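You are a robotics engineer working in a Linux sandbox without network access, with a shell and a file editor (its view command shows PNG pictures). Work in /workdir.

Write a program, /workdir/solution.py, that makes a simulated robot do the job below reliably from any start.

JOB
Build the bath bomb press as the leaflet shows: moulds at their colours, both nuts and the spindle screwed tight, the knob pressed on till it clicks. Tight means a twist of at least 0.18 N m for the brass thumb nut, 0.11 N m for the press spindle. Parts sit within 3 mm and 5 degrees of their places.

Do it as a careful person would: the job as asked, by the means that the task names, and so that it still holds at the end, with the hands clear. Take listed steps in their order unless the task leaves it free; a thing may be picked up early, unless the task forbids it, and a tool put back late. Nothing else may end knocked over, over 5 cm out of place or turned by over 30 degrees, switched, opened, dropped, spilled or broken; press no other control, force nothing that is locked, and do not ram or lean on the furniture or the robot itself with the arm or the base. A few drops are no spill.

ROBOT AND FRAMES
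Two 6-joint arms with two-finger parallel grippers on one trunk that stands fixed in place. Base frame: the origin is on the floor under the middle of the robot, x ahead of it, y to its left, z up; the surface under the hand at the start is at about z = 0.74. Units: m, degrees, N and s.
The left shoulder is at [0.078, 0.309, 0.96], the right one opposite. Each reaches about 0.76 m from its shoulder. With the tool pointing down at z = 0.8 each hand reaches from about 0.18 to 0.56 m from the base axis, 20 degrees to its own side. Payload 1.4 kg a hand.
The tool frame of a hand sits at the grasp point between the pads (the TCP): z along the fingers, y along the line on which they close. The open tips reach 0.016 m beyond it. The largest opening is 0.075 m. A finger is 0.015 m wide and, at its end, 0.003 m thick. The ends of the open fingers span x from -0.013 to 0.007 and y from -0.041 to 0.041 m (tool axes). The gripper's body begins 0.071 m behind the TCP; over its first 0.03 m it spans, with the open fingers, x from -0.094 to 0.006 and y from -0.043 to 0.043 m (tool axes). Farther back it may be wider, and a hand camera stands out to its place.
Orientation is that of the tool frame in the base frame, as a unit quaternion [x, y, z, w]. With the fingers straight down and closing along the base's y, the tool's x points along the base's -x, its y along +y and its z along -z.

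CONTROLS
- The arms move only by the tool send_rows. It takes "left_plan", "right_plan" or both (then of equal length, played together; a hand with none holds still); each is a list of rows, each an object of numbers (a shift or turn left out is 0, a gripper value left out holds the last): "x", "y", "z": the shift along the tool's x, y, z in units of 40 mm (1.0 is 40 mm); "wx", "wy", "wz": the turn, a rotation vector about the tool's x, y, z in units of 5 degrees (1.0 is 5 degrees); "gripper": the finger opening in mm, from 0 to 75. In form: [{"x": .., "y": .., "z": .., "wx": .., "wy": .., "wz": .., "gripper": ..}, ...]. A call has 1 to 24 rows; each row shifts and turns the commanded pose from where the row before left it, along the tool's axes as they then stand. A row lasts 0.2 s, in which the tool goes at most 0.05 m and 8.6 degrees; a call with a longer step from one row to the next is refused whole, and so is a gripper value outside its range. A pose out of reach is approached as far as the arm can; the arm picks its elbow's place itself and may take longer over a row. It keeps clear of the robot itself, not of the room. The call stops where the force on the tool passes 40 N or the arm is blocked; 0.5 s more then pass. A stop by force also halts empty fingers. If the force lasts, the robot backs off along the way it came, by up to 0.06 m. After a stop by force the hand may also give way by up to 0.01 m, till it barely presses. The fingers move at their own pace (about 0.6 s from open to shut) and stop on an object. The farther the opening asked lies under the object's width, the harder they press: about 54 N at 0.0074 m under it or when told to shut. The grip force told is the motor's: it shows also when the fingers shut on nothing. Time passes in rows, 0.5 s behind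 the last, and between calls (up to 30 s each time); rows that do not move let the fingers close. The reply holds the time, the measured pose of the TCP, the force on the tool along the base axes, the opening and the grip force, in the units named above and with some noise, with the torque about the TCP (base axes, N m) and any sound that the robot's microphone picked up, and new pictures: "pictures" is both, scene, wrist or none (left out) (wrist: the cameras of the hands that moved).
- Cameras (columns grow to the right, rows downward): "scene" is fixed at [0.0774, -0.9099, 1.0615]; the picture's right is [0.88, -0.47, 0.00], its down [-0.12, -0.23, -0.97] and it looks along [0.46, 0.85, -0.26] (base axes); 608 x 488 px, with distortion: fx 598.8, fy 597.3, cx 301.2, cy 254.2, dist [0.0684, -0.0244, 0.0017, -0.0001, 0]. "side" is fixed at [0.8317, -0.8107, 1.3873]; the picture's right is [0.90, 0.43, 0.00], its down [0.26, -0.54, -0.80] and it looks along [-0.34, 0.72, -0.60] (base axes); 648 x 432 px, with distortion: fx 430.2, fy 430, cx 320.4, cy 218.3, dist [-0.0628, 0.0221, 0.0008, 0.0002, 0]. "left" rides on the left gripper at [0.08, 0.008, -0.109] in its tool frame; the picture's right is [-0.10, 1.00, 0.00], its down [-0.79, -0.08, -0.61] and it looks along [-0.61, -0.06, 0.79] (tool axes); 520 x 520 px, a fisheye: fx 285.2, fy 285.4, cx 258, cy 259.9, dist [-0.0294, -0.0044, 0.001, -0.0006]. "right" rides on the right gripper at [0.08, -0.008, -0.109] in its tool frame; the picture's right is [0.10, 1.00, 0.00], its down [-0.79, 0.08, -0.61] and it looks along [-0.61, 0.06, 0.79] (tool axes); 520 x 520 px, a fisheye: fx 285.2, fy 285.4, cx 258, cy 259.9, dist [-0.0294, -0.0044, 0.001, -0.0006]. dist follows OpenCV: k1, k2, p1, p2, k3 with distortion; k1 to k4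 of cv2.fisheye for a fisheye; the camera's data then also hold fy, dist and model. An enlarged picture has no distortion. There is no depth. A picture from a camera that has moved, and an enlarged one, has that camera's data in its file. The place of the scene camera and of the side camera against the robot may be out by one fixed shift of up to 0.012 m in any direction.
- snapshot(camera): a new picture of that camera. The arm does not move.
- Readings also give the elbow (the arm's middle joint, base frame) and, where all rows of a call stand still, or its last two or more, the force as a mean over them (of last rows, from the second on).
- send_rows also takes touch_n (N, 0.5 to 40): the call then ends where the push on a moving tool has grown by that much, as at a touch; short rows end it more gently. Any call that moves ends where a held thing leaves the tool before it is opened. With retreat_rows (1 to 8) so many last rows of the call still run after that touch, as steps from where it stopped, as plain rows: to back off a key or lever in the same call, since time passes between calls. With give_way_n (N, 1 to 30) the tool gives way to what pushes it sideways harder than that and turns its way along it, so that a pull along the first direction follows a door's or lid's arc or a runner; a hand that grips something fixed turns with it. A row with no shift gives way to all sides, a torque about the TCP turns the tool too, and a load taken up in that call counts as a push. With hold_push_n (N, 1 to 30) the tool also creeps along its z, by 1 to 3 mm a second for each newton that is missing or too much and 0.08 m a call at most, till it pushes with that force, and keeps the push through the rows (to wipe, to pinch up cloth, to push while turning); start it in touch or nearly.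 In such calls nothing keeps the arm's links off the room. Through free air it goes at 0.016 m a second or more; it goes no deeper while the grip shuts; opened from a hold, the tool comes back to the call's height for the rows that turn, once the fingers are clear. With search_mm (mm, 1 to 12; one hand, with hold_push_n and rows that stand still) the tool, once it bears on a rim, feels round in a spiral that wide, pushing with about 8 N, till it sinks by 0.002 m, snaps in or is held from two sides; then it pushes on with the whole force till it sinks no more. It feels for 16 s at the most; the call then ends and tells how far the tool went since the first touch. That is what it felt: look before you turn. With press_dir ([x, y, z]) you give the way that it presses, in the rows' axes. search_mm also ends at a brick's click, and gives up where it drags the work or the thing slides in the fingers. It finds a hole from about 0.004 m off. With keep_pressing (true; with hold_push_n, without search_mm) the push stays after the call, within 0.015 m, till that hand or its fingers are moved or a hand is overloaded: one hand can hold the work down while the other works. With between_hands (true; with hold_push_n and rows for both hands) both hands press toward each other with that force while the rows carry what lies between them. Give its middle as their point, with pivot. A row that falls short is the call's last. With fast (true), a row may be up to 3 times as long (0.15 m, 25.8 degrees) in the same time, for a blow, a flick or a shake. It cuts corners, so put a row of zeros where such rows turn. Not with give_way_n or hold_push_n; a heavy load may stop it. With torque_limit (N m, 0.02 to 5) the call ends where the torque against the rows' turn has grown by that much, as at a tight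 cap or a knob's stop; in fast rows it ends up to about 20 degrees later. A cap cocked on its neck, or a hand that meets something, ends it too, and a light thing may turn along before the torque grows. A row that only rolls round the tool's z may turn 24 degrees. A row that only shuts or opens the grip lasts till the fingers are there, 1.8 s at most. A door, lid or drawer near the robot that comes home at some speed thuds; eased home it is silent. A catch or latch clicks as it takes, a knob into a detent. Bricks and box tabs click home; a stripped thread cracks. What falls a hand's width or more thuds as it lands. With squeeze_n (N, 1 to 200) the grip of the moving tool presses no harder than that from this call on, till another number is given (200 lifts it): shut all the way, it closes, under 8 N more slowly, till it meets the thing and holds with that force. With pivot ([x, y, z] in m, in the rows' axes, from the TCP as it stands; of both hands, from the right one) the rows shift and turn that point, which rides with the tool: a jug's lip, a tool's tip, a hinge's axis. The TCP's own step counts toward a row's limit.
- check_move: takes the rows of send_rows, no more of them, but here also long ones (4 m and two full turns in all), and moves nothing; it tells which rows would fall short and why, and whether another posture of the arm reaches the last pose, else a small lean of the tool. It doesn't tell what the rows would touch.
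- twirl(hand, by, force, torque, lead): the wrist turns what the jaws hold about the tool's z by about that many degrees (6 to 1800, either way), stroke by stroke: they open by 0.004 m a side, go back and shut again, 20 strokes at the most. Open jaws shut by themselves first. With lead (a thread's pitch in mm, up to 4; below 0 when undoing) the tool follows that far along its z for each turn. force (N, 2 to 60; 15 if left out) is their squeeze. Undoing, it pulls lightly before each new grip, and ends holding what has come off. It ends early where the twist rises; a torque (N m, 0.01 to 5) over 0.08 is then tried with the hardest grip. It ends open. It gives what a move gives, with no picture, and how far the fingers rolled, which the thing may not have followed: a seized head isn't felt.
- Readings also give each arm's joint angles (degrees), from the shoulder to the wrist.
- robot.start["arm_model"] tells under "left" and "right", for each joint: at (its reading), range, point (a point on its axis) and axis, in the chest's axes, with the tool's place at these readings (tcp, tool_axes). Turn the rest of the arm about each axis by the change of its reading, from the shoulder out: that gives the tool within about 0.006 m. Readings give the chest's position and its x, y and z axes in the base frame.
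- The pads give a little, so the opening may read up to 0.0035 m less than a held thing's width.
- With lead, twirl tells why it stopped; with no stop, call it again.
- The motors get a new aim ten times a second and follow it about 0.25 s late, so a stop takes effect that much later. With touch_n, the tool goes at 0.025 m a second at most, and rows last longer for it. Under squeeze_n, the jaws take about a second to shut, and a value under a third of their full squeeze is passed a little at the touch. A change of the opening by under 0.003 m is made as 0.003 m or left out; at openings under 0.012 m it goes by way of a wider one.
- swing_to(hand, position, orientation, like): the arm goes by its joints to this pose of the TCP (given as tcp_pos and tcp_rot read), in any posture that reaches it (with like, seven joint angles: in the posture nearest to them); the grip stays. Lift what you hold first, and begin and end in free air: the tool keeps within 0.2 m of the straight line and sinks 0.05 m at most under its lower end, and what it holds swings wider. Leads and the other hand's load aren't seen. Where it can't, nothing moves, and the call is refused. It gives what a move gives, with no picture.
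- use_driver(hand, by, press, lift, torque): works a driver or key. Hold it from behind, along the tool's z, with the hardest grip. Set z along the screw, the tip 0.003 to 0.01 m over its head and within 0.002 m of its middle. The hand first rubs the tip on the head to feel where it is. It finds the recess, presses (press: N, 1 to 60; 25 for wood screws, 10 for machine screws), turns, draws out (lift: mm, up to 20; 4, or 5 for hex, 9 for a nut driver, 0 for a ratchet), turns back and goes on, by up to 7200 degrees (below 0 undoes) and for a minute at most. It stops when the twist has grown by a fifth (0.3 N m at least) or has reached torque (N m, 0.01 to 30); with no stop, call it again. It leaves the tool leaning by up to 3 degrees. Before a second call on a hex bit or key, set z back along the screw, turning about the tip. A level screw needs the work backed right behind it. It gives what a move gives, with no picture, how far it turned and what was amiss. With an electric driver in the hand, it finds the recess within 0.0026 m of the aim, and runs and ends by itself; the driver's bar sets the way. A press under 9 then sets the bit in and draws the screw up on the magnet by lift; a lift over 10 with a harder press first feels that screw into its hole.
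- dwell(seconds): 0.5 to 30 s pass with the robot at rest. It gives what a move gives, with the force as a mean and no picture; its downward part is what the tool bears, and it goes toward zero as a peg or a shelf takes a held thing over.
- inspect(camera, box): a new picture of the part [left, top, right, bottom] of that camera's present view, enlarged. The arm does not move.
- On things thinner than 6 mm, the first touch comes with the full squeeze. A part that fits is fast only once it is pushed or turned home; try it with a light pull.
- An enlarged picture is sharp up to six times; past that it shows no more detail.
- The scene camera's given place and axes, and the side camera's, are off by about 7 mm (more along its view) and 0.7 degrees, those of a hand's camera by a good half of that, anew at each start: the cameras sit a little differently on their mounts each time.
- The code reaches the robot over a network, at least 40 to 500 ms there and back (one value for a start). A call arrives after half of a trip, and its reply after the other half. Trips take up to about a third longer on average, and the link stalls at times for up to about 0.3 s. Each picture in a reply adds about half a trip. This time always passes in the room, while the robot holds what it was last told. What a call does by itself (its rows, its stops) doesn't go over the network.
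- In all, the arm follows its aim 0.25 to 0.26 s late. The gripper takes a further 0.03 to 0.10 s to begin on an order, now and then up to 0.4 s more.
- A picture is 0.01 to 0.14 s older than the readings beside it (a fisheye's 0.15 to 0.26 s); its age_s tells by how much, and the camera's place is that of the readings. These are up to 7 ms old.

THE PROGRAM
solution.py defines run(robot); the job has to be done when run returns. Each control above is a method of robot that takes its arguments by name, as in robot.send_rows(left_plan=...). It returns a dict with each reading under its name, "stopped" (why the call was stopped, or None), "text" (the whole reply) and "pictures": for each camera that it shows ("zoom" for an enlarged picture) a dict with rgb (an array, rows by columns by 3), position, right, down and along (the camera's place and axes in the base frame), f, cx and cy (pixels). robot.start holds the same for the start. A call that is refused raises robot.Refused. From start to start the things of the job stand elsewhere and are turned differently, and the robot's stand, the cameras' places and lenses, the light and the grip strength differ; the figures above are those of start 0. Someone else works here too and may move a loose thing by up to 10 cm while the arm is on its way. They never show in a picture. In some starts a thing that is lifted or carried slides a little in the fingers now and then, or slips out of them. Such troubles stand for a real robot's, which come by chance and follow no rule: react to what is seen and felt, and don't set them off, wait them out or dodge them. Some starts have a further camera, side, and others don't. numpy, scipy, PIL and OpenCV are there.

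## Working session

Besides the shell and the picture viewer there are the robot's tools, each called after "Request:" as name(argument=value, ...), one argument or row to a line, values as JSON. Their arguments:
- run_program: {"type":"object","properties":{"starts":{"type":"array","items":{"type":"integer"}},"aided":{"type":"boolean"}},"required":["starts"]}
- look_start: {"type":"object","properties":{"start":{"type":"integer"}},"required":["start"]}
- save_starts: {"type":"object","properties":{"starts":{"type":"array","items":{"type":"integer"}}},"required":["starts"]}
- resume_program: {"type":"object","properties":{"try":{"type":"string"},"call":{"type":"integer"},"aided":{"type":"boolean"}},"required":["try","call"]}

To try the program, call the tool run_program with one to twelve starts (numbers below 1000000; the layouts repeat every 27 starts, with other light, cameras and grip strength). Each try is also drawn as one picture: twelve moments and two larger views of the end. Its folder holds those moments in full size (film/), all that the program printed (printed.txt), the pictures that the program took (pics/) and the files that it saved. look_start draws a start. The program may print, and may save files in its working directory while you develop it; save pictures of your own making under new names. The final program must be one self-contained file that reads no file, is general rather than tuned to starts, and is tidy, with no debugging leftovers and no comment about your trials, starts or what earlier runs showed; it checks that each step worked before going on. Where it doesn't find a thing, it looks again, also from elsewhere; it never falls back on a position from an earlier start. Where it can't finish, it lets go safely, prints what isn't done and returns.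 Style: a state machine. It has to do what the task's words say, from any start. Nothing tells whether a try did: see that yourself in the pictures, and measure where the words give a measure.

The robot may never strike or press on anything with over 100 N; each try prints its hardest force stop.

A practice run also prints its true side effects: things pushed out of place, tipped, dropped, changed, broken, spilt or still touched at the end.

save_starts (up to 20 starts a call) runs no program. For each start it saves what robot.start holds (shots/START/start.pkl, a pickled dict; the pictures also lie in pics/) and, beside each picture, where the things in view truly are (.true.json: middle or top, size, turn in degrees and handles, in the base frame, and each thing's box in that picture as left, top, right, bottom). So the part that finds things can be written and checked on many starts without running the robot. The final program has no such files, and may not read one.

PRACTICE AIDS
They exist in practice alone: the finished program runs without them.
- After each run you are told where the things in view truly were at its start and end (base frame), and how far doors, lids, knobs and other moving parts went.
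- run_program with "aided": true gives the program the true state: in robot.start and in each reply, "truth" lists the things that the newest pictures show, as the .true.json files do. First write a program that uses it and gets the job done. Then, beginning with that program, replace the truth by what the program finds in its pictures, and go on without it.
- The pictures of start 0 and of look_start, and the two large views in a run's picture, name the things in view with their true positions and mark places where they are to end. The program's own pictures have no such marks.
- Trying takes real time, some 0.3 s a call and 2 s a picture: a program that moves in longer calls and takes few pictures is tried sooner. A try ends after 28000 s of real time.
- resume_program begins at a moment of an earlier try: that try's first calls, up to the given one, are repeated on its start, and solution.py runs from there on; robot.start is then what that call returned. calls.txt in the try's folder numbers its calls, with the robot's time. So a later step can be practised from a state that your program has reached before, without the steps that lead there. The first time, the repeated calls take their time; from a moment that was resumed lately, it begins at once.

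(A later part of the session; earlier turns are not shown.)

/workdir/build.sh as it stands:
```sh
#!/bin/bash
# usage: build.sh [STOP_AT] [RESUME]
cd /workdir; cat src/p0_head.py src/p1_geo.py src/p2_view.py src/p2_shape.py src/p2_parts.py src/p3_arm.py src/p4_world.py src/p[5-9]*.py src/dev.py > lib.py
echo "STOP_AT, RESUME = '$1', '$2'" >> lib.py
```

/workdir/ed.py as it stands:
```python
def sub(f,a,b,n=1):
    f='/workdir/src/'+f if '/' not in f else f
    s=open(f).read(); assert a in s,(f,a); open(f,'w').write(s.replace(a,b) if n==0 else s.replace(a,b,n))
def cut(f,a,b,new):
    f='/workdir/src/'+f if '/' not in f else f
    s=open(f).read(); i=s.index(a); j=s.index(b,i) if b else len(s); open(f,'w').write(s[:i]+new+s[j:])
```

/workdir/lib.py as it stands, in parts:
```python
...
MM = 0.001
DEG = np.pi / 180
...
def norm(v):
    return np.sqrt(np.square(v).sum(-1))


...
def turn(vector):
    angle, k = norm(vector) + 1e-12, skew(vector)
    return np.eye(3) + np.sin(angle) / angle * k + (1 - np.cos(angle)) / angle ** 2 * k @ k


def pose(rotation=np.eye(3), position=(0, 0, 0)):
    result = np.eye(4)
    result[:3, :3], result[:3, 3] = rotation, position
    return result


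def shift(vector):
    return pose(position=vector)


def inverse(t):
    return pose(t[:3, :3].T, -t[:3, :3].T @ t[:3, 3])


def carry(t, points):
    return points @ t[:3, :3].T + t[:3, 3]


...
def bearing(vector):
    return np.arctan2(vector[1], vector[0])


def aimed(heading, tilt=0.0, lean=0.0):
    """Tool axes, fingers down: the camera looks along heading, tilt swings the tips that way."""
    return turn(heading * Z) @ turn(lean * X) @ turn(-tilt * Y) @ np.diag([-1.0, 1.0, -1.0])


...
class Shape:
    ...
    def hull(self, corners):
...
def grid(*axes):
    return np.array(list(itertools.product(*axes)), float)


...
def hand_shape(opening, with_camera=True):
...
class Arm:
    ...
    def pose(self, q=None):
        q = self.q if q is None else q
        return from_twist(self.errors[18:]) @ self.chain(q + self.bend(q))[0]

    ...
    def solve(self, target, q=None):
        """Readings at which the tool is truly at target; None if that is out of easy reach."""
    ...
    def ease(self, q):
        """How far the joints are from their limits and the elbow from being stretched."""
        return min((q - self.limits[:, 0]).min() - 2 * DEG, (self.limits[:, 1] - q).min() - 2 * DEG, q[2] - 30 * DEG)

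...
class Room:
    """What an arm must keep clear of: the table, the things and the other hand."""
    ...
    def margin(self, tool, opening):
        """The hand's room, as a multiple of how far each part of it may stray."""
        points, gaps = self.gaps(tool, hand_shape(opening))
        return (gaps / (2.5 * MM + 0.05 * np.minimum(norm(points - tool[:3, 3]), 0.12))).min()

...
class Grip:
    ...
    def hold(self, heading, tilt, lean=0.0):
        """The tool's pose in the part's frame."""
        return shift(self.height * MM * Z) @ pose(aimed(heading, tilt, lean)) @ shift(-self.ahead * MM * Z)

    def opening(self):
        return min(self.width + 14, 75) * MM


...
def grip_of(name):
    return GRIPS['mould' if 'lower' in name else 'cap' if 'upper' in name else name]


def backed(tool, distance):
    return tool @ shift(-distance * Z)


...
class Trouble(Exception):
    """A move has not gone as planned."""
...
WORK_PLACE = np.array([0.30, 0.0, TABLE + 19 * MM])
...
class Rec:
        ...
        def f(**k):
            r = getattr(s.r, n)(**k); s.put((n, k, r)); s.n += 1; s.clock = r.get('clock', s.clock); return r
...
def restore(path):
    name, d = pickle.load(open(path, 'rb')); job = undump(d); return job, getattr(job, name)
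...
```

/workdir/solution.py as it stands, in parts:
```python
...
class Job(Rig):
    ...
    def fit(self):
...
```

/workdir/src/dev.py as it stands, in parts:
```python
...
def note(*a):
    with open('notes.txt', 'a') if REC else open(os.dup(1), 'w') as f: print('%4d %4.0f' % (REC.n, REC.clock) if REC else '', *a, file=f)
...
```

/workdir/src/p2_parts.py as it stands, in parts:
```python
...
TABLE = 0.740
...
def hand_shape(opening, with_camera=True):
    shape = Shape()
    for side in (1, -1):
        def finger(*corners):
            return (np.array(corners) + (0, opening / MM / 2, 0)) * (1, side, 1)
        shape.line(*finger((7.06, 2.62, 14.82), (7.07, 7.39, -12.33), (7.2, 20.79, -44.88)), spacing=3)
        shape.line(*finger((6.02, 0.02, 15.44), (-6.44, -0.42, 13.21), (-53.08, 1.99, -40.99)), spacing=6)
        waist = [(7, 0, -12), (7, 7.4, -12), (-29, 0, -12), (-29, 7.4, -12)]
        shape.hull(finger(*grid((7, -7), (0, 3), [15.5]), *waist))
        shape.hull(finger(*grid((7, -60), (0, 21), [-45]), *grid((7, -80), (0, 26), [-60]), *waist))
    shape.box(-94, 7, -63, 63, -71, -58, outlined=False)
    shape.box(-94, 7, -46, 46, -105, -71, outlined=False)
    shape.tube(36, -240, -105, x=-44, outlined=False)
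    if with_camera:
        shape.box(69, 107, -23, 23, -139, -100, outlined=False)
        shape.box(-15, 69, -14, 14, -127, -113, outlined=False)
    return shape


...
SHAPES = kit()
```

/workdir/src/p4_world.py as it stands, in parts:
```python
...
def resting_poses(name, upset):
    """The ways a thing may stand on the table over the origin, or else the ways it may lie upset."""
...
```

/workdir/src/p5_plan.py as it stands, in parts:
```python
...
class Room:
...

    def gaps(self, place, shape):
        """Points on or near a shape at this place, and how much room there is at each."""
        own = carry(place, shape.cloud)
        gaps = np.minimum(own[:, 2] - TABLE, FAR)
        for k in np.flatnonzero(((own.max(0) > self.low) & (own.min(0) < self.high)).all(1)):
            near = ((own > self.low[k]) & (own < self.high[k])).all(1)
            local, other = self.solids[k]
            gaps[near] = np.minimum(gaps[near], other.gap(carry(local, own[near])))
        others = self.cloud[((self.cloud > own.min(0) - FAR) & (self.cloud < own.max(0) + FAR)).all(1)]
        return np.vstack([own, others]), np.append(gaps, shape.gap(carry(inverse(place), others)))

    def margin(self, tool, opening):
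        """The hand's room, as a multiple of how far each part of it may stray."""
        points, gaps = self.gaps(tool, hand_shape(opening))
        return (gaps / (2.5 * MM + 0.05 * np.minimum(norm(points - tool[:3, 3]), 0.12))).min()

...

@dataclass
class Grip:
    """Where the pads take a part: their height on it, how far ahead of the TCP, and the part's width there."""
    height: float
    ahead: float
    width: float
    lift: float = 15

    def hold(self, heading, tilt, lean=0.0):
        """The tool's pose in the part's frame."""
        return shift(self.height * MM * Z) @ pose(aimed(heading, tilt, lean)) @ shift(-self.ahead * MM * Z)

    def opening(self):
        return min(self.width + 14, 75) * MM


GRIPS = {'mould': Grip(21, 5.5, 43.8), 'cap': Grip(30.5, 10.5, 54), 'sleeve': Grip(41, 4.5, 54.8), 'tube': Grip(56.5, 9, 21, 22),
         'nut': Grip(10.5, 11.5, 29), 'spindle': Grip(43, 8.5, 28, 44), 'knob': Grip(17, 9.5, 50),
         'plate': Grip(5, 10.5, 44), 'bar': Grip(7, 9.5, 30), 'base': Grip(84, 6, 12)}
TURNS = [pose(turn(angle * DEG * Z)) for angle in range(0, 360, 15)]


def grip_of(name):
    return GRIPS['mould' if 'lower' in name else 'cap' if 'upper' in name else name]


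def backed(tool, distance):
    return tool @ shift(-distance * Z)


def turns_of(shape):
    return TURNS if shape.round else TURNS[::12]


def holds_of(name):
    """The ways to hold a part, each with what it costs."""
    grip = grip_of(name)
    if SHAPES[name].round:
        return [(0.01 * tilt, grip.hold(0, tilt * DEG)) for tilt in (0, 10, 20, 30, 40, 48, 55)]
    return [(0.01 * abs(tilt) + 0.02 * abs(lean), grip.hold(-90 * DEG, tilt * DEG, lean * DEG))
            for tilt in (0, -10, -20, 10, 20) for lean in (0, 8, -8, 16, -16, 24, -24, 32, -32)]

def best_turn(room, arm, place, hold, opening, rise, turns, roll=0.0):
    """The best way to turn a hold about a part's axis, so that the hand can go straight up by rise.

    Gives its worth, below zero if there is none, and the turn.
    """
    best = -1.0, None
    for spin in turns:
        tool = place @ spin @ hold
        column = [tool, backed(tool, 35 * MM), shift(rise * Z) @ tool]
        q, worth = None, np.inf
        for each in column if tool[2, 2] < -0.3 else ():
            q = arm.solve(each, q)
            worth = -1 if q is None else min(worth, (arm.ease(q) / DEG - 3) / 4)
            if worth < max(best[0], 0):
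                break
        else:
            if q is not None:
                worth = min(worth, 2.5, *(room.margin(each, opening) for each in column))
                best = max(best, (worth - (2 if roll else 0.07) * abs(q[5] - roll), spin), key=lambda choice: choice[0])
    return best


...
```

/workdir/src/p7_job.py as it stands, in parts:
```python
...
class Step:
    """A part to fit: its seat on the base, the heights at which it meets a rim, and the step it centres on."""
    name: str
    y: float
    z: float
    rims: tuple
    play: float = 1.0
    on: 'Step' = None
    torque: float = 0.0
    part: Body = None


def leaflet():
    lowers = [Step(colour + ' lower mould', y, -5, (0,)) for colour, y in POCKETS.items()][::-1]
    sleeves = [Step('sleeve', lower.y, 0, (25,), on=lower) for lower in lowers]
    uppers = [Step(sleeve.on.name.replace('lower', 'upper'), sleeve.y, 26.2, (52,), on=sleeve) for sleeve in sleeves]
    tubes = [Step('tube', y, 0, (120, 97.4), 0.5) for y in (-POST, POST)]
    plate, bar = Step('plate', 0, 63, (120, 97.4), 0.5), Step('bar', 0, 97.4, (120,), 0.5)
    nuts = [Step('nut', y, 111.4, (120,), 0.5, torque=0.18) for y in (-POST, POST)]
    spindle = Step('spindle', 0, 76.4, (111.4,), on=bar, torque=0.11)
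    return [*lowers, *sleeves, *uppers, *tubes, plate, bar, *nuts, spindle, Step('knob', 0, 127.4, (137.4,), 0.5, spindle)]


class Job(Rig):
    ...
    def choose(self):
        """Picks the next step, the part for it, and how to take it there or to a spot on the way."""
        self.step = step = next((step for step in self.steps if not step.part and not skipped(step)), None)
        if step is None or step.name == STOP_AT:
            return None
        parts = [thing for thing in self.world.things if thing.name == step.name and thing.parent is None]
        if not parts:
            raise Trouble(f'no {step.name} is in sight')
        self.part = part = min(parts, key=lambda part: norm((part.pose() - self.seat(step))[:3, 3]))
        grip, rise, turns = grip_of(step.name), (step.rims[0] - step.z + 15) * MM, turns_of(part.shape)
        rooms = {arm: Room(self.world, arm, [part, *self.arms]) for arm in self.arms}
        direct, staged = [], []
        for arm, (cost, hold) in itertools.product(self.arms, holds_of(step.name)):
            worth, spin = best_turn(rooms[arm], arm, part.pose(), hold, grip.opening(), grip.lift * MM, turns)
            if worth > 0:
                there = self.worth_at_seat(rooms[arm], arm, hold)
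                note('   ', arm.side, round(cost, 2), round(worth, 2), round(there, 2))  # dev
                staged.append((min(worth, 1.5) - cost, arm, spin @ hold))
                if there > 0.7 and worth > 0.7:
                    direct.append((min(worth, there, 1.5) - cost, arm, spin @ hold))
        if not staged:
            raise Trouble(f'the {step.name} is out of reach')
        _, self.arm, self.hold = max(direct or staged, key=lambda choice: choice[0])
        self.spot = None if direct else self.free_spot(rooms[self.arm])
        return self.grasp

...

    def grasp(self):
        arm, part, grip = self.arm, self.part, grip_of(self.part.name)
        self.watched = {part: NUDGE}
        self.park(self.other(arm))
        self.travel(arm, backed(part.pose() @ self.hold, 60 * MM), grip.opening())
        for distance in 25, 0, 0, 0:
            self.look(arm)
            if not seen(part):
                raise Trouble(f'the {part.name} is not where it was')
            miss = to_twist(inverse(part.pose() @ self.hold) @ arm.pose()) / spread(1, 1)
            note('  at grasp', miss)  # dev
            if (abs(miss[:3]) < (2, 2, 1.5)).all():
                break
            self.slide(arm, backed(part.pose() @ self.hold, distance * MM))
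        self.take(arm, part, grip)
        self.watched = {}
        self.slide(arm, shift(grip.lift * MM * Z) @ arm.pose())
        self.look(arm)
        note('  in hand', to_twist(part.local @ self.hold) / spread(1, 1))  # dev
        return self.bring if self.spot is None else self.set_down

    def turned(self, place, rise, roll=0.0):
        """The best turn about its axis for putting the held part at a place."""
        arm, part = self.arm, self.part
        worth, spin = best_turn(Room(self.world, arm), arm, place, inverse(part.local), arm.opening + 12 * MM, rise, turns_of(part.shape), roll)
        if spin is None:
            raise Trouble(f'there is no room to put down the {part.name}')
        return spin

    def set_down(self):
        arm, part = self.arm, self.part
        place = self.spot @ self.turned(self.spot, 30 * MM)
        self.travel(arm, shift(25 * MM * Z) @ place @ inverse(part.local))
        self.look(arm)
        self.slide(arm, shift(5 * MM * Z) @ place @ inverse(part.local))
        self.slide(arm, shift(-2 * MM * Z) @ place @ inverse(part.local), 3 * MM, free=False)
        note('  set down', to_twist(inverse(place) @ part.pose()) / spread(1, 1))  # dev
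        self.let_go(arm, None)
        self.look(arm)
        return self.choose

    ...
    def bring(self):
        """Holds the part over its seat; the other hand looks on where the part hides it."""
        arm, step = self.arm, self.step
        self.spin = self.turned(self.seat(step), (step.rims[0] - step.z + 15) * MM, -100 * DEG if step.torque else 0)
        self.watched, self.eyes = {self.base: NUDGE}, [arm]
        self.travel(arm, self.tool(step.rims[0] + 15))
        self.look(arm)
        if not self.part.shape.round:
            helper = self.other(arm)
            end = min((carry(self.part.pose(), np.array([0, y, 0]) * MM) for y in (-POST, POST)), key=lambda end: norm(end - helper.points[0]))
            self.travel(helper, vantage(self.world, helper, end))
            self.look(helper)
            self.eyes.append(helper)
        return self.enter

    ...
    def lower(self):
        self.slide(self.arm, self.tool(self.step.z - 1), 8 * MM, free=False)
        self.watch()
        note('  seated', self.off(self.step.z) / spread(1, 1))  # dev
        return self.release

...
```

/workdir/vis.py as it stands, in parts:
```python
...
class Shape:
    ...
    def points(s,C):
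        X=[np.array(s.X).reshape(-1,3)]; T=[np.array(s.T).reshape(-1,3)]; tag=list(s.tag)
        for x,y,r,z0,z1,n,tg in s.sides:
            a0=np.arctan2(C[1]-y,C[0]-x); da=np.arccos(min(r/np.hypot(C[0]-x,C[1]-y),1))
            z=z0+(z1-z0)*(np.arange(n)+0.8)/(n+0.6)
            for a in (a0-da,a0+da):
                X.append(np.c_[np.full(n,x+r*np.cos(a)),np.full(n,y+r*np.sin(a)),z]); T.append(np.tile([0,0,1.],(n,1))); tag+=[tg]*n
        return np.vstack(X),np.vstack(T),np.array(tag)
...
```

```bash
cd /workdir; export OMP_NUM_THREADS=1; cat > t12.py <<'E'
from lib import *
import sys
for st in sys.argv[2:]:
    J,_=restore('/tmp/J%s.pkl'%st); W=J.world; name=sys.argv[1]
    J.base.local=shift(WORK_PLACE)
    part=[t for t in W.things if t.name==name][0]
    if name=='bar': W.things=[t for t in W.things if t.name!='plate']
    W.things=[t for t in W.things if 'mould' not in t.name and t.name not in('sleeve','tube')]
    print(st,part.pose()[:3,3]*1000,[ (t.pose()[:3,3]*1000,t.pose()[:3,2]) for t in W.things if t.name=='blue tray'])
    g=grip_of(name)
    for arm in J.arms:
        room=Room(W,arm,[part,*J.arms])
        for tilt in (-30,-20,-10,0,20):
            row=[]
            for lean in (0,8,16,24,32):
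                best=None
                for h,sg in ((-90,1),(90,-1)):
                    tool=part.pose()@g.hold(h*DEG,tilt*DEG,sg*lean*DEG)
                    if tool[0,2]<-0.05: tool=part.pose()@g.hold(h*DEG,tilt*DEG,-sg*lean*DEG)
                    qs=[arm.solve(t) for t in (tool,backed(tool,0.035),shift(0.015*Z)@tool)]
                    if all(q is not None for q in qs):
                        pts,gaps=room.gaps(tool,hand_shape(g.opening())); k=gaps.argmin()
                        c=(min(arm.ease(q) for q in qs)/DEG,room.margin(tool,g.opening()),h,carry(inverse(tool),pts[k])*1000)
                        if best is None or c[0]>best[0]: best=c
                row.append('        -        ' if best is None else '%3.0f %5.2f %3d %4.0f'%(*best[:3],best[3][2]))
            if any('.' in r for r in row): print(arm.side[0],'%3d'%tilt,' | '.join(row))
E
python t12.py plate 27 32 33; python t12.py bar 27 28 32 33
```

```text
27 [582.38 -77.99 755.04] [(array([610.49, -78.59, 740.46]), array([-0.01,  0.  ,  1.  ]))]
l -30         -         |         -         |         -         |         -         |   1 -0.85  90   16
l  20         -         |         -         |         -         |         -         |   7 -0.71 -90   16
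r -30   5  0.39 -90   15 |  13 -0.21 -90   12 |  13 -0.34 -90    9 |  14 -0.46 -90   -2 |  14 -0.85 -90   16
r -20         -         |  11 -0.18 -90   16 |  11 -0.34 -90   10 |  12 -0.38 -90   16 |  12 -0.71 -90   16
r -10         -         |   9 -0.15 -90   16 |   9 -0.34 -90   11 |   9 -0.32 -90    7 |  23 -0.61  90   -1
r   0         -         |   4  0.11 -90   16 |   5 -0.34 -90   12 |  23 -0.32  90    8 |  39 -0.52  90    2
r  20         -         |   5 -0.18  90   16 |  30 -0.33  90   14 |  45 -0.38  90   16 |  48 -0.71  90   16
32 [ 573.18 -157.72  755.29] [(array([ 601.32, -157.66,  740.35]), array([-0.  ,  0.01,  1.  ]))]
r -30         -         |  24 -0.20 -90   16 |  25 -0.32 -90    9 |  25 -0.46 -90   -2 |  25 -0.80 -90   16
r -20         -         |  22 -0.20 -90   14 |  22 -0.32 -90   10 |  22 -0.37 -90    1 |  36 -0.66  90   16
r -10         -         |  19 -0.15 -90   16 |  19 -0.32 -90   11 |  35 -0.29  90   16 |  48 -0.60  90   -1
r   0         -         |  16  0.07 -90   16 |  29 -0.32  90   12 |  44 -0.31  90   16 |  45 -0.56  90    2
r  20         -         |  22 -0.18  90   16 |  38 -0.32  90   10 |  38 -0.36  90   16 |  38 -0.66  90   16
33 [575.07 -29.97 754.7 ] [(array([603.37, -30.25, 739.62]), array([-0., -0.,  1.]))]
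l -30         -         |   4 -0.17  90   13 |   5 -0.30  90    9 |   6 -0.47  90   -1 |   7 -0.94  90   16
l -20         -         |         -         |   3 -0.30  90   10 |   4 -0.41  90   16 |   5 -0.79  90   16
l -10         -         |         -         |   1 -0.30  90   11 |   2 -0.33  90   16 |   2 -0.62  90   -1
l  20         -         |         -         |         -         |  20 -0.41 -90   16 |  36 -0.79 -90   16
r -30         -         |  11 -0.16 -90   13 |  12 -0.29 -90    9 |  12 -0.50 -90   -2 |  14 -0.94 -90   16
r -20         -         |  10 -0.13 -90   16 |  10 -0.30 -90   14 |  11 -0.41 -90    1 |  12 -0.79 -90   16
r -10         -         |   2 -0.09 -90   16 |   8 -0.30 -90   13 |   8 -0.34 -90   16 |   9 -0.61 -90   -1
r   0         -         |         -         |   4 -0.30 -90   12 |   4 -0.29 -90    8 |  22 -0.54  90    2
r  20         -         |         -         |  16 -0.30  90   14 |  35 -0.41  90   16 |  47 -0.79  90   16
27 [650.09 -79.24 755.2 ] [(array([610.49, -78.59, 740.46]), array([-0.01,  0.  ,  1.  ]))]
r -30         -         |         -         |         -         |  15 -0.03 -90   16 |  16 -0.44 -90  -61
r -20         -         |         -         |         -         |  13  0.12 -90   16 |  14 -0.36 -90   16
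r -10         -         |         -         |         -         |  11  0.33 -90   16 |  11 -0.32 -90   16
r   0         -         |         -         |         -         |   6  0.59 -90   16 |   8 -0.09 -90   16
r  20         -         |         -         |         -         |   6  0.12  90   16 |  28 -0.36  90   16
28 [ 674.56 -146.36  753.12] [(array([ 602.19, -103.94,  739.66]), array([-0.06,  0.01,  1.  ]))]
r -30         -         |         -         |         -         |         -         |  14 -0.94 -90  -29
r -20         -         |         -         |         -         |         -         |  22 -0.48 -90  -20
r -10         -         |         -         |         -         |   1 -0.42 -90   16 |  22 -0.43 -90   16
r   0         -         |         -         |         -         |         -         |  20 -0.17 -90   16
r  20         -         |         -         |         -         |   2 -0.29  90   16 |  28 -0.43  90   16
32 [ 641.   -157.59  755.05] [(array([ 601.32, -157.66,  740.35]), array([-0.  ,  0.01,  1.  ]))]
r -30         -         |         -         |         -         |  14 -0.01 -90   16 |  25 -0.54 -90  -62
r -20         -         |         -         |         -         |  20  0.14 -90   16 |  23 -0.38 -90   16
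r -10         -         |         -         |         -         |  20  0.34 -90   16 |  20 -0.31 -90   16
r   0         -         |         -         |         -         |  17  0.60 -90   16 |  27 -0.07  90   16
r  20         -         |         -         |         -         |  22  0.14  90   16 |  37 -0.38  90   16
33 [642.65 -30.33 754.73] [(array([603.37, -30.25, 739.62]), array([-0., -0.,  1.]))]
l -30         -         |         -         |         -         |         -         |   9 -0.38  90  -61
l -20         -         |         -         |         -         |         -         |   8 -0.40  90   16
l -10         -         |         -         |         -         |         -         |   5 -0.20  90   16
r -30         -         |         -         |         -         |  10  0.09 -90   16 |  16 -0.40 -90  -61
r -20         -         |         -         |         -         |   8  0.24 -90   16 |  14 -0.40 -90   16
r -10         -         |         -         |         -         |         -         |  11 -0.21 -90   16
r   0         -         |         -         |         -         |         -         |   8  0.03 -90   16
r  20         -         |         -         |         -         |         -         |  15 -0.40  90   16
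```

```bash
cd /workdir; export OMP_NUM_THREADS=1; python - <<'E'
from ed import *
cut('p5_plan.py','@dataclass\nclass Grip','def best_turn','''@dataclass
class Grip:
    """Where the pads take a part: their height on it, how far ahead of the TCP, and the part's width there."""
    height: float
    ahead: float
    width: float
    lift: float = 15

    def hold(self, heading, tilt, lean=0.0):
        """The tool's pose in the part's frame."""
        return shift(self.height * MM * Z) @ pose(aimed(heading, tilt, lean)) @ shift(-self.ahead * MM * Z)

    def opening(self):
        return min(self.width + 13, 75) * MM


GRIPS = {'mould': Grip(21, 5.5, 43.8), 'cap': Grip(30.5, 10.5, 54), 'sleeve': Grip(41, 4.5, 54.8), 'tube': Grip(56.5, 9, 21, 22),
         'nut': Grip(10.5, 11.5, 29), 'spindle': Grip(43, 8.5, 28, 44), 'knob': Grip(17, 9.5, 50),
         'plate': Grip(5, 15.5, 44), 'bar': Grip(7, 15.5, 30), 'base': Grip(84, 6, 12)}
TURNS = [pose(turn(angle * DEG * Z)) for angle in range(0, 360, 15)]


def grip_of(name):
    return GRIPS['mould' if 'lower' in name else 'cap' if 'upper' in name else name]


def backed(tool, distance):
    return tool @ shift(-distance * Z)


def turns_of(shape):
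    return TURNS if shape.round else TURNS[::12]


def holds_of(name, upright):
    """The ways to hold a part, cheapest first, each with what it costs."""
    grip, holds = grip_of(name), []
    if SHAPES[name].round:
        for tilt in (0, 10, 20, 30, 40, 48, 55) if upright else range(-180, 180, 5):
            holds.append((0.01 * abs(tilt) * upright, grip.hold(0, tilt * DEG)))
    else:
        for tilt, lean, bite in itertools.product((0, -10, -20, 10, 20), (0, 8, -8, 16, -16, 24, -24, 32, -32), (12, 8, 5)):
            edge = grip.width / 2 * abs(np.sin(lean * DEG)) - grip.height * np.cos(lean * DEG)
            holds.append((0.01 * abs(tilt + 8) + 0.02 * abs(lean) + 0.1 * (12 - bite),
                          backed(grip.hold(-90 * DEG, tilt * DEG, lean * DEG), -(edge + bite) * MM)))
    return sorted(holds, key=lambda entry: entry[0])


''')
sub('p7_job.py','''    torque: float = 0.0
''','''    torque: float = 0.0
    short: float = 0.0
''')
sub('p7_job.py',"Step('plate', 0, 63, (120, 97.4), 0.5)","Step('plate', 0, 63, (120, 97.4), 0.5, short=5)")
cut('p7_job.py','''        grip, rise, turns = grip_of(step.name)''','    def grasp(self)','''        grip, upright = grip_of(step.name), part.pose()[2, 2] > 0.9
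        rooms = {arm: Room(self.world, arm, [part, *self.arms]) for arm in self.arms}
        picks, best = [], -np.inf
        for (cost, hold), arm in itertools.product(holds_of(step.name, upright), self.arms):
            if 1.5 - cost > best:
                worth, spin = best_turn(rooms[arm], arm, part.pose(), hold, grip.opening(), grip.lift * MM, turns_of(part.shape))
                if worth > 0.2:
                    picks.append((min(worth, 1.5) - cost, arm, spin @ hold))
                    there = self.worth_at_seat(rooms[arm], arm, hold)
                    note('   ', arm.side, round(cost, 2), round(worth, 2), round(there, 2))  # dev
                    if there > 0.6 and min(worth, there, 1.5) - cost > best:
                        best, self.arm, self.hold = min(worth, there, 1.5) - cost, arm, spin @ hold
        if not picks:
            raise Trouble(f'the {step.name} is out of reach')
        picks.sort(key=lambda pick: -pick[0])
        self.spot = None
        if best < picks[0][0] - 0.8:
            self.arm, self.hold, self.spot = self.stage(rooms, picks)
        return self.grasp

    def worth_at_seat(self, room, arm, hold):
        step, grip = self.step, grip_of(self.step.name)
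        place, rise = self.seat(step, step.z + step.short), (step.rims[0] - step.z + 15) * MM
        if not step.torque:
            return best_turn(room, arm, place, hold, grip.opening(), rise, turns_of(self.part.shape))[0]
        if hold[2, 2] > -0.999:
            return -1
        outward = bearing(place[:3, :3].T @ (place[:3, 3] - arm.points[0]))
        return min(best_turn(room, arm, place, hold, grip.opening(), rise, [pose(turn((outward + angle * DEG) * Z))])[0]
                   for angle in (-90, 0, 90))

    def stage(self, rooms, picks):
        """An arm, a hold and a clear place on the table from which the part is easier to fit."""
        part, seat = self.part, self.seat(self.step)[:3, 3]
        taker = min(self.arms, key=lambda arm: norm(seat - arm.points[0]))
        for rest in stages_of(part.name):
            for _, arm, hold in picks[::1 + len(picks) // 12]:
                spots = grid(np.arange(0.26, 0.52, 0.02), np.arange(-0.44, 0.45, 0.02), [0])
                strain = np.max([abs(norm((spots - each.points[0])[:, :2]) - 0.36) for each in (taker, arm)], 0)
                places = (shift(spot) @ pose(turn(part.shape.round * bearing(spot - taker.points[0]) * Z)) @ rest
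                          for spot in spots[np.argsort(strain + 0.15 * norm(spots - seat * (1, 1, 0)))][:200])
                for place in itertools.islice((place for place in places if rooms[arm].clear(place, part.shape)), 0, 12, 3):
                    if best_turn(rooms[arm], arm, shift(self.step.short * MM * Z) @ place, hold, grip_of(part.name).opening(),
                                 30 * MM, turns_of(part.shape))[0] > 0.5:
                        return arm, hold, place
        raise Trouble(f'there is nowhere to set down the {part.name}')

''')
sub('p7_job.py',"place = self.spot @ self.turned(self.spot, 30 * MM)","place = shift(self.step.short * MM * Z) @ self.spot\n        place = place @ self.turned(place, 30 * MM)")
sub('p7_job.py',"self.turned(self.seat(step), (step","self.turned(self.seat(step, step.z + step.short), (step")
sub('p7_job.py',"self.tool(self.step.z - 1), 8","self.tool(self.step.z + self.step.short - 1), 8")
sub('p5_plan.py','''    def margin(self''','''    def clear(self, place, shape):
        """Whether a part at this place would lie on the bare table, well away from all else."""
        return self.gaps(shift(-5 * MM * Z) @ place, shape, floor=-1)[1].min() > 25 * MM

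    def margin(self''')
sub('p5_plan.py','def gaps(self, place, shape):','def gaps(self, place, shape, floor=TABLE):')
sub('p5_plan.py','own[:, 2] - TABLE','own[:, 2] - floor')
sub('p5_plan.py','def best_turn','''def stages_of(name):
    """The ways to set a part down over the origin, the handiest first; x points away from the arm that takes it next."""
    upset = sorted(resting_poses(name, True), key=lambda rest: (rest[2, 2] < -0.9, rest[0, 2]))
    return [shift(TABLE * Z)] + [shift(-3 * MM * Z) @ rest for rest in upset[::4] + upset[-1:]]


def best_turn''')
E
./build.sh; (python fake.py q 27 29 32 33 > /tmp/a.txt 2>&1 & python fake.py q 41 43 49 52 > /tmp/b.txt 2>&1; wait); cat /tmp/a.txt /tmp/b.txt
```

```text
Still running in the background as job /tmp/bash_jobs.1000/9b6cf9002162 (pid 3688).
```

```bash
kill -- -$(cat /tmp/bash_jobs.1000/9b6cf9002162/pid); cd /workdir; export OMP_NUM_THREADS=1; cat /tmp/a.txt /tmp/b.txt; timeout 100 python -u fake.py v 41 2>&1 | grep -v "align\|route\|felt\|enter\|left \[\|seated\|lower\|release" | tail -60 | cut -c1-150
```

```text
27 cpu 9 robot 360s looks 113 tlo:l0 ylo:l0 plo:l0 sle:l30 sle:l30 sle:l55 tup:l0 yup:l0 pup:l0 tub:r30 tub:r30 TROUBLE the plate is out of reach
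29 cpu 10 robot 443s looks 132 tlo:l0 ylo:l0 plo:l0 sle:l30 sle:l30 sle:l48 tup:l0 yup:l0 pup:l0 tub:r30 tub:r30 pla:r8 TROUBLE the bar is out of reach
32 cpu 19 robot 646s looks 193 tlo:l0 ylo:l0 plo:l0 sle:l40 sle:l30 sle:l40 tup:l0 yup:l20 pup:l0 tub:r30 tub:r30 pla:r8 bar:r26 nut:r0 nut:r0> nut:l0 spi:r30> spi:r0 kno:r0
33 cpu 15 robot 393s looks 119 tlo:l0 ylo:l0 plo:l0 sle:l30 sle:l30 sle:l48> sle:l0 tup:l0 yup:l0 pup:l0 tub:r30 tub:r30 TROUBLE the plate is out of reach
   at grasp [ -1.61  -1.25 -23.13   0.08   0.03  -0.04]
   at grasp [1.89 0.54 0.04 0.03 0.01 0.04]
   took yellow upper mould 54.0
   in hand [-1.92 -0.   -0.24 -0.    0.   -0.04]
 == bring yellow upper mould
 == choose yellow upper mould
     left 0.0 2.44 1.4
 == grasp pink upper mould
   at grasp [  1.71  -0.11 -55.83   0.56   0.12   0.03]
   at grasp [ -0.52  -1.26 -23.3   -0.1    0.25  -0.04]
   at grasp [ 1.02  0.67  0.18  0.18 -0.18  0.04]
   took pink upper mould 54.0
   in hand [-1.16 -0.   -0.35 -0.    0.18 -0.03]
 == bring pink upper mould
 == choose pink upper mould
     right 0.0 2.45 0.66
     right 0.1 2.5 0.72
     right 0.2 2.5 1.15
     right 0.3 2.5 1.9
 == grasp tube
   at grasp [  4.38   1.81 -56.31  -0.1    0.58   0.06]
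   at grasp [ -3.07  -1.64 -25.59   0.02  -0.37  -0.07]
   at grasp [ 0.26  1.71  0.01 -0.02  0.04  0.07]
   took tube 21.0
   in hand [-0.66 -0.01  0.07 -0.06 -0.07 -0.11]
 == bring tube
 == choose tube
     right 0.2 1.6 1.15
     right 0.3 2.49 1.92
 == grasp tube
   at grasp [  4.64  -0.24 -55.41   0.14   0.6    0.2 ]
   at grasp [ -3.14   2.45 -25.77  -0.28  -0.4   -0.12]
   at grasp [ 0.39 -1.71 -0.05  0.3   0.06  0.09]
   took tube 21.0
   in hand [ 0.58  0.   -0.77  0.   -0.11  0.01]
 == bring tube
 == choose tube
     right 0.42 0.58 1.03
     right 0.52 0.59 -1.0
     right 0.72 0.59 1.61
     right 0.82 1.2 -1.0
 == grasp plate
   at grasp [  2.58   1.09 -57.39  -0.13   0.26   0.  ]
   at grasp [ -1.53  -1.78 -22.92   0.35  -0.33   0.07]
   at grasp [ 0.64 -0.4  -0.11  0.11  0.23  0.01]
   took plate 44.0
   in hand [ 0.89 -0.07 -1.4  -0.33  0.13 -0.06]
 == bring plate
 == choose plate
     right 0.34 0.32 -1.0
     right 0.74 0.95 -1.0
     right 0.84 1.05 -1.0
     right 1.04 0.96 -1.0
     right 1.14 1.58 -1.0
     right 1.2 0.7 -1.0
     right 1.3 0.49 -1.0
     right 1.3 0.3 2.46
     right 1.36 0.76 2.47
     right 1.46 0.54 2.46
41 cpu 25 robot 423s looks 130 tlo:l0 ylo:l0 plo:l0 sle:l30 sle:l30 sle:l40 tup:l0 yup:l0 pup:l0 tub:r30 tub:r30 pla:r10 TROUBLE there is nowhere to s
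```

```bash
cd /workdir; export OMP_NUM_THREADS=1; python - <<'E'
from ed import *
sub('p2_parts.py','shape.hull(finger(*grid((7, -7), (0, 3), [15.5]), *waist))','shape.hull(finger(*grid([7], (0, 3), [15.5]), *grid([-7], (0, 3), [13.2]), *waist))')
sub('p5_plan.py',"itertools.product((0, -10, -20, 10, 20), (0, 8, -8, 16, -16, 24, -24, 32, -32), (12, 8, 5))","itertools.product((0, -10, -20, -30, 10, 20), range(-35, 36, 5), (9, 7, 5))")
sub('p5_plan.py',"0.1 * (12 - bite)","0.2 * (9 - bite)")
sub('p5_plan.py',"return min(self.width + 13, 75) * MM","return min(self.width + 12, 75) * MM")
sub('p7_job.py',"place = shift(self.step.short * MM * Z) @ self.spot\n        place = place @ self.turned(place, 30 * MM)","place = self.spot @ self.turned(self.spot, 30 * MM)")
cut('p7_job.py','''                places = (shift(spot)''','''        raise Trouble(f'there is nowhere''','''                places = (shift(spot) @ pose(turn(part.shape.round * bearing(spot - taker.points[0]) * Z)) @ rest
                          for spot in spots[np.argsort(strain + 0.15 * norm(spots - seat * (1, 1, 0)))])
                for place in itertools.islice((place for place in places if rooms[arm].clear(place, part.shape)), 0, 12, 3):
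                    for lifted in (shift(drop * MM * Z) @ place for drop in (0, 4, 8, 12)):
                        if best_turn(rooms[arm], arm, lifted, hold, grip_of(part.name).opening(), 30 * MM, turns_of(part.shape))[0] > 0.5:
                            return arm, hold, lifted
''')
sub('p7_job.py','''        if best < picks[0][0] - 0.8:
''','''        if best == -np.inf or not part.shape.round and not step.staged:
            step.staged += 1
            if step.staged > 4:
                raise Trouble(f'the {part.name} cannot be brought to its place')
''')
sub('p7_job.py','''    part: Body = None
''','''    part: Body = None
    staged: int = 0
''')
E
./build.sh; (timeout 250 python -u fake.py q 27 29 32 33 > /tmp/a.txt 2>&1 & timeout 250 python -u fake.py q 41 43 49 52 > /tmp/b.txt 2>&1; wait); cat /tmp/a.txt /tmp/b.txt | sed 's/tlo.*pup:l[0-9]*//'
```

```text
27 cpu 26 robot 699s looks 207  tub:r30 tub:r30 pla:r11> pla:r0 bar:r27> bar:r0 nut:r0 nut:r0> nut:l0 spi:r30> spi:r0> spi:r0> spi:r0> TROUBLE the spindle cannot be brought to its place
29 cpu 14 robot 458s looks 138  tub:r30 tub:r30 pla:r11> pla:r0 TROUBLE the bar is out of reach
32 cpu 27 robot 690s looks 205  tub:r30 tub:r30 pla:r11> pla:r0 bar:r22> bar:r0 nut:r0 nut:r0> nut:l0 spi:r30> spi:r0> spi:r0> spi:r0> TROUBLE the spindle cannot be brought to its place
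33 cpu 26 robot 728s looks 212  tub:r30 tub:r30 pla:r21> pla:r0 bar:r32> bar:r0 nut:r0 nut:r0> nut:l0 spi:r20> spi:r0> spi:r0> spi:r0> TROUBLE the spindle cannot be brought to its place
41 cpu 20 robot 698s looks 201  tub:r30 tub:r30 pla:r20> pla:r10 bar:r25> bar:r10 nut:r0 nut:r0> nut:l0 spi:r0 kno:r0
43 cpu 24 robot 683s looks 209  tub:r30 tub:r30 pla:r21> pla:r0 bar:r22> bar:r0 nut:r0 nut:r0> nut:l0 spi:r0> spi:r0> spi:r0> spi:r0> TROUBLE the spindle cannot be brought to its place
49 cpu 26 robot 711s looks 209  tub:r30 tub:r30 pla:r11> pla:r0 bar:r27> bar:r0 nut:r0 nut:r0> nut:l0 spi:r20> spi:r0> spi:r0> spi:r0> TROUBLE the spindle cannot be brought to its place
52 cpu 29 robot 717s looks 206  tub:r30 tub:r30 pla:r20> pla:r10 bar:r22> r-11 bar:r0 nut:r0 nut:r0> nut:l0 spi:r30> spi:r0> spi:r0> spi:r0> TROUBLE the spindle cannot be brought to its place
```

```bash
cd /workdir; export OMP_NUM_THREADS=1; cat > t13.py <<'E'
from lib import *
for st in (27,41,43):
    J,_=restore('/tmp/J%s.pkl'%st); arm=J.right
    if st==27: print(np.degrees(arm.limits).T)
    for x in (0.30,0.33):
      for y,z in ((0,0.887),(0,0.94),(-0.137,0.892)):
        p=np.array([x,y,z]); o=bearing(p-arm.points[0]); row=[]
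        for a in (-105,-90,-45,0,45,90,105):
            q=arm.solve(pose(aimed(o+a*DEG),p)); row.append('     -     ' if q is None else '%3.0f(%d:%4.0f)'%(arm.ease(q)/DEG,np.argmin(np.minimum(np.minimum(q-arm.limits[:,0],arm.limits[:,1]-q),[9,9,q[2]-28*DEG,9,9,9])),q[5]/DEG))
        print(st,x,y,z,*row)
E
python t13.py
```

```text
[[-148.  -88.    2.  -88.    2. -118.]
 [ 173.  118.  175.   88.  178.  118.]]
27 0.3 0 0.887  18(5:  98)  24(3:  83)  20(3:  41)  19(3:  -0)  20(3: -41)  24(3: -84)  17(5: -99)
27 0.3 0 0.94  14(3:  98)  13(3:  83)   9(3:  40)   7(3:  -0)   9(3: -41)  13(3: -84)  14(3: -99)
27 0.3 -0.137 0.892  20(5:  96)  30(3:  81)  29(3:  39)  28(3:  -0)  29(3: -40)  30(3: -82)  19(5: -97)
27 0.33 0 0.887  17(5:  99)  22(3:  84)  17(3:  41)  15(3:  -0)  17(3: -41)  22(3: -84)  17(5: -99)
27 0.33 0 0.94  12(3:  99)  11(3:  84)   6(3:  41)   3(3:  -0)   6(3: -41)  11(3: -84)  12(3: -99)
27 0.33 -0.137 0.892  19(5:  97)  29(3:  82)  27(3:  40)  26(3:  -0)  27(3: -40)  29(3: -82)  19(5: -97)
41 0.3 0 0.887  12(5: 104)  27(5:  89)  30(3:  46)  28(3:   5)  29(3: -36)  33(3: -78)  23(5: -93)
41 0.3 0 0.94  12(5: 104)  22(3:  89)  18(3:  46)  16(3:   5)  18(3: -36)  21(3: -78)  22(3: -93)
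41 0.3 -0.137 0.892  14(5: 102)  29(5:  87)  37(3:  45)  36(3:   5)  37(3: -34)  38(3: -75)  26(5: -90)
41 0.33 0 0.887  12(5: 104)  27(5:  89)  27(3:  46)  25(3:   5)  27(3: -36)  31(3: -79)  22(5: -94)
41 0.33 0 0.94  12(5: 104)  20(3:  89)  15(3:  46)  13(3:   5)  15(3: -36)  19(3: -79)  21(3: -94)
41 0.33 -0.137 0.892  14(5: 102)  29(5:  87)  36(3:  45)  35(3:   5)  35(3: -35)  37(3: -76)  25(5: -91)
43 0.3 0 0.887  16(5: 100)  20(3:  85)  15(3:  42)  14(3:   1)  16(3: -40)  20(3: -83)  18(5: -98)
43 0.3 0 0.94  10(3:  99)   8(3:  85)   4(3:  42)   1(3:   1)   4(3: -40)   9(3: -83)  11(3: -98)
43 0.3 -0.137 0.892  18(5:  98)  27(3:  83)  25(3:  41)  24(3:   2)  25(3: -38)  27(3: -81)  20(5: -96)
43 0.33 0 0.887  16(5: 100)  17(3:  85)  11(3:  42)   9(3:   1)  12(3: -40)  18(3: -83)  18(5: -98)
43 0.33 0 0.94   7(3: 100)   5(3:  85)      -           -           -        6(3: -83)   8(3: -98)
43 0.33 -0.137 0.892  17(5:  99)  25(3:  84)  23(3:  42)  22(3:   2)  23(3: -38)  25(3: -81)  20(5: -96)
```

```bash
cd /workdir; export OMP_NUM_THREADS=1; python - <<'E'
from ed import *
sub('p7_job.py','''        if not step.torque:
            return best_turn''','''        if step.name != 'nut':
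            return best_turn''')
E
./build.sh; cp lib.py solution.py; echo "SKIP=('mould','sleeve')" >> solution.py
```

```text
(no output)
```

Request:
run_program(
  starts=[0,5,6,16],
)

```text
start 0: the program ran to its end; ended at 392 s after 242 calls; force stops 0; side effects: press nut is still touched; picture: runs/012_start0/film.png
truly, at the start (base frame, m): press base middle [0.469, -0.068, 0.81], turned -90.0 degrees; pink lower mould middle [0.444, 0.207, 0.759], turned -95.0 degrees; mould sleeve middle [0.701, 0.364, 0.766], turned 21.0 degrees; pink upper mould middle [0.535, 0.283, 0.762], turned -95.0 degrees; yellow lower mould middle [0.459, 0.374, 0.759], turned -95.0 degrees; mould sleeve middle [0.619, 0.275, 0.77], turned -95.0 degrees; yellow upper mould middle [0.527, 0.199, 0.762], turned -95.0 degrees; teal lower mould middle [0.451, 0.29, 0.759], turned -95.0 degrees; mould sleeve middle [0.611, 0.192, 0.77], turned -95.0 degrees; teal upper mould middle [0.542, 0.367, 0.762], turned -95.0 degrees; wide press plate middle [0.59, -0.07, 0.761], turned -90.0 degrees; red head bar middle [0.657, -0.07, 0.763], turned -90.0 degrees; stop tube middle [0.56, -0.3, 0.775], turned -90.0 degrees; stop tube middle [0.454, -0.524, 0.771], turned 98.0 degrees; brass thumb nut middle [0.48, -0.295, 0.751], turned -90.0 degrees; brass thumb nut middle [0.509, -0.35, 0.751], turned -150.0 degrees
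truly, at the end (base frame, m): press base middle [0.297, 0.008, 0.81], turned -87.0 degrees; pink lower mould middle [0.444, 0.207, 0.759], turned -95.0 degrees; mould sleeve middle [0.701, 0.364, 0.766], turned 21.0 degrees; pink upper mould middle [0.535, 0.283, 0.762], turned -95.0 degrees; yellow lower mould middle [0.459, 0.374, 0.759], turned -95.0 degrees; mould sleeve middle [0.619, 0.275, 0.77], turned -95.0 degrees; yellow upper mould middle [0.527, 0.199, 0.762], turned -95.0 degrees; teal lower mould middle [0.451, 0.29, 0.759], turned -95.0 degrees; mould sleeve middle [0.611, 0.192, 0.77], turned -95.0 degrees; teal upper mould middle [0.542, 0.367, 0.762], turned -95.0 degrees; wide press plate middle [0.303, 0.008, 0.828], turned -88.0 degrees; red head bar middle [0.303, 0.009, 0.862], turned -87.0 degrees; stop tube middle [0.309, -0.128, 0.791], turned -58.0 degrees; stop tube middle [0.296, 0.146, 0.791], turned -156.0 degrees; brass thumb nut middle [0.309, -0.128, 0.884], turned 47.0 degrees; brass thumb nut middle [0.509, -0.35, 0.751], turned -150.0 degrees
Traceback (most recent call last):
  File "solution.py", line 1625, in run
    state = state()
  File "solution.py", line 1539, in screw
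    raise Trouble('not yet')
<run_path>.Trouble: not yet

start 5: the program ran to its end; ended at 260 s after 164 calls; force stops 0; side effects: none; picture: runs/012_start5/film.png
truly, at the start (base frame, m): press base middle [0.481, -0.161, 0.81], turned -92.0 degrees; pink lower mould middle [0.461, 0.066, 0.759], turned -90.0 degrees; mould sleeve middle [0.629, 0.234, 0.77], turned -90.0 degrees; pink upper mould middle [0.545, 0.15, 0.762], turned -90.0 degrees; yellow lower mould middle [0.461, 0.234, 0.759], turned -90.0 degrees; mould sleeve middle [0.629, 0.15, 0.77], turned -90.0 degrees; yellow upper mould middle [0.545, 0.066, 0.762], turned -90.0 degrees; teal lower mould middle [0.461, 0.15, 0.759], turned -90.0 degrees; mould sleeve middle [0.629, 0.066, 0.77], turned -90.0 degrees; teal upper mould middle [0.532, 0.316, 0.758], turned 152.0 degrees; wide press plate middle [0.59, -0.17, 0.761], turned -90.0 degrees; red head bar middle [0.657, -0.17, 0.763], turned -90.0 degrees; stop tube middle [0.56, -0.4, 0.775], turned -90.0 degrees; stop tube middle [0.479, -0.609, 0.771], turned 85.0 degrees; brass thumb nut middle [0.48, -0.395, 0.751], turned -90.0 degrees; brass thumb nut middle [0.517, -0.443, 0.751], turned -59.0 degrees
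truly, at the end (base frame, m): press base middle [0.291, 0.0, 0.81], turned -89.0 degrees; pink lower mould middle [0.461, 0.066, 0.759], turned -90.0 degrees; mould sleeve middle [0.629, 0.234, 0.77], turned -90.0 degrees; pink upper mould middle [0.545, 0.15, 0.762], turned -90.0 degrees; yellow lower mould middle [0.461, 0.234, 0.759], turned -90.0 degrees; mould sleeve middle [0.629, 0.15, 0.77], turned -90.0 degrees; yellow upper mould middle [0.545, 0.066, 0.762], turned -90.0 degrees; teal lower mould middle [0.461, 0.15, 0.759], turned -90.0 degrees; mould sleeve middle [0.629, 0.066, 0.77], turned -90.0 degrees; teal upper mould middle [0.532, 0.316, 0.758], turned 152.0 degrees; wide press plate middle [0.297, 0.0, 0.828], turned 91.0 degrees; red head bar middle [0.632, -0.177, 0.771], turned -93.0 degrees; stop tube middle [0.298, -0.137, 0.791], turned -45.0 degrees; stop tube middle [0.295, 0.137, 0.791], turned -171.0 degrees; brass thumb nut middle [0.48, -0.395, 0.751], turned -90.0 degrees; brass thumb nut middle [0.517, -0.443, 0.751], turned -59.0 degrees
 1200, in travel
    self.glide({arm: way}, 42 * MM, opening)
    ~~~~~~~~~~^^^^^^^^^^^^^^^^^^^^^^^^^^^^^^
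  File "solution.py", line 1186, in glide
    raise Trouble(stopped)
<run_path>.Trouble: stopped in row 6 (right hand): the held thing left the tool; the commanded pose is now the measured one

start 6: the program ran to its end; ended at 76 s after 31 calls; force stops 0; side effects: press base is still touched; picture: runs/012_start6/film.png
truly, at the start (base frame, m): press base middle [0.472, -0.031, 0.81], turned -88.0 degrees; pink lower mould middle [0.461, 0.216, 0.759], turned -90.0 degrees; mould sleeve middle [0.709, 0.451, 0.766], turned -165.0 degrees; pink upper mould middle [0.545, 0.3, 0.762], turned -90.0 degrees; yellow lower mould middle [0.461, 0.384, 0.759], turned -90.0 degrees; mould sleeve middle [0.629, 0.3, 0.77], turned -90.0 degrees; yellow upper mould middle [0.545, 0.216, 0.762], turned -90.0 degrees; teal lower mould middle [0.461, 0.3, 0.759], turned -90.0 degrees; mould sleeve middle [0.629, 0.216, 0.77], turned -90.0 degrees; teal upper mould middle [0.545, 0.384, 0.762], turned -90.0 degrees; wide press plate middle [0.59, -0.02, 0.761], turned -90.0 degrees; red head bar middle [0.657, -0.02, 0.763], turned -90.0 degrees; stop tube middle [0.56, -0.25, 0.775], turned -90.0 degrees; stop tube middle [0.52, -0.458, 0.771], turned 92.0 degrees; brass thumb nut middle [0.48, -0.245, 0.751], turned -90.0 degrees; brass thumb nut middle [0.48, -0.305, 0.751], turned -90.0 degrees
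truly, at the end (base frame, m): press base middle [0.337, -0.019, 0.815], turned -76.0 degrees; pink lower mould middle [0.461, 0.216, 0.759], turned -90.0 degrees; mould sleeve middle [0.709, 0.451, 0.766], turned -165.0 degrees; pink upper mould middle [0.545, 0.3, 0.762], turned -90.0 degrees; yellow lower mould middle [0.461, 0.384, 0.759], turned -90.0 degrees; mould sleeve middle [0.629, 0.3, 0.77], turned -90.0 degrees; yellow upper mould middle [0.545, 0.216, 0.762], turned -90.0 degrees; teal lower mould middle [0.461, 0.3, 0.759], turned -90.0 degrees; mould sleeve middle [0.629, 0.216, 0.77], turned -90.0 degrees; teal upper mould middle [0.545, 0.384, 0.762], turned -90.0 degrees; wide press plate middle [0.59, -0.02, 0.761], turned -90.0 degrees; red head bar middle [0.657, -0.02, 0.763], turned -90.0 degrees; stop tube middle [0.56, -0.25, 0.775], turned -90.0 degrees; stop tube middle [0.52, -0.458, 0.771], turned 92.0 degrees; brass thumb nut middle [0.48, -0.245, 0.751], turned -90.0 degrees; brass thumb nut middle [0.48, -0.305, 0.751], turned -90.0 degrees
alse)
    ~~~~~~~~~~^^^^^^^^^^^^^^^^^^^^^^^^^^^^^^^^^^^^^^^^^^^^^^^^^^^^^^^^^^^^^^^^^^^^^^^^^^^^^^^^^^^^^
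  File "solution.py", line 1186, in glide
    raise Trouble(stopped)
<run_path>.Trouble: stopped in row 13 (right hand): the held thing left the tool; the commanded pose is now the measured one

start 16: the program ran to its end; ended at 18 s after 12 calls; force stops 0; side effects: none; picture: runs/012_start16/film.png
truly, at the start (base frame, m): press base middle [0.49, -0.07, 0.81], turned -90.0 degrees; pink lower mould middle [0.461, 0.166, 0.759], turned -90.0 degrees; mould sleeve middle [0.499, 0.418, 0.766], turned 36.0 degrees; pink upper mould middle [0.545, 0.25, 0.762], turned -90.0 degrees; yellow lower mould middle [0.461, 0.334, 0.759], turned -90.0 degrees; mould sleeve middle [0.629, 0.25, 0.77], turned -90.0 degrees; yellow upper mould middle [0.545, 0.166, 0.762], turned -90.0 degrees; teal lower mould middle [0.461, 0.25, 0.759], turned -90.0 degrees; mould sleeve middle [0.629, 0.166, 0.77], turned -90.0 degrees; teal upper mould middle [0.545, 0.334, 0.762], turned -90.0 degrees; wide press plate middle [0.59, -0.07, 0.761], turned -90.0 degrees; red head bar middle [0.646, -0.118, 0.763], turned 88.0 degrees; stop tube middle [0.56, -0.3, 0.775], turned -90.0 degrees; stop tube middle [0.562, -0.514, 0.771], turned 38.0 degrees; brass thumb nut middle [0.48, -0.295, 0.751], turned -90.0 degrees; brass thumb nut middle [0.48, -0.355, 0.751], turned -90.0 degrees
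truly, at the end (base frame, m): press base middle [0.49, -0.07, 0.81], turned -90.0 degrees; pink lower mould middle [0.461, 0.166, 0.759], turned -90.0 degrees; mould sleeve middle [0.499, 0.418, 0.766], turned 36.0 degrees; pink upper mould middle [0.545, 0.25, 0.762], turned -90.0 degrees; yellow lower mould middle [0.461, 0.334, 0.759], turned -90.0 degrees; mould sleeve middle [0.629, 0.25, 0.77], turned -90.0 degrees; yellow upper mould middle [0.545, 0.166, 0.762], turned -90.0 degrees; teal lower mould middle [0.461, 0.25, 0.759], turned -90.0 degrees; mould sleeve middle [0.629, 0.166, 0.77], turned -90.0 degrees; teal upper mould middle [0.545, 0.334, 0.762], turned -90.0 degrees; wide press plate middle [0.59, -0.07, 0.761], turned -90.0 degrees; red head bar middle [0.646, -0.118, 0.763], turned 88.0 degrees; stop tube middle [0.56, -0.3, 0.775], turned -90.0 degrees; stop tube middle [0.562, -0.514, 0.771], turned 38.0 degrees; brass thumb nut middle [0.48, -0.295, 0.751], turned -90.0 degrees; brass thumb nut middle [0.48, -0.355, 0.751], turned -90.0 degrees
rvey
    self.glide({arm: [self.joints(arm, lookout(*place))] for arm, place in zip(self.arms, places)}, 42 * MM)
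                      ~~~~~~~~~~~^^^^^^^^^^^^^^^^^^^^^^
  File "solution.py", line 1194, in joints
    raise Trouble('a pose is out of reach')
<run_path>.Trouble: a pose is out of reach
```

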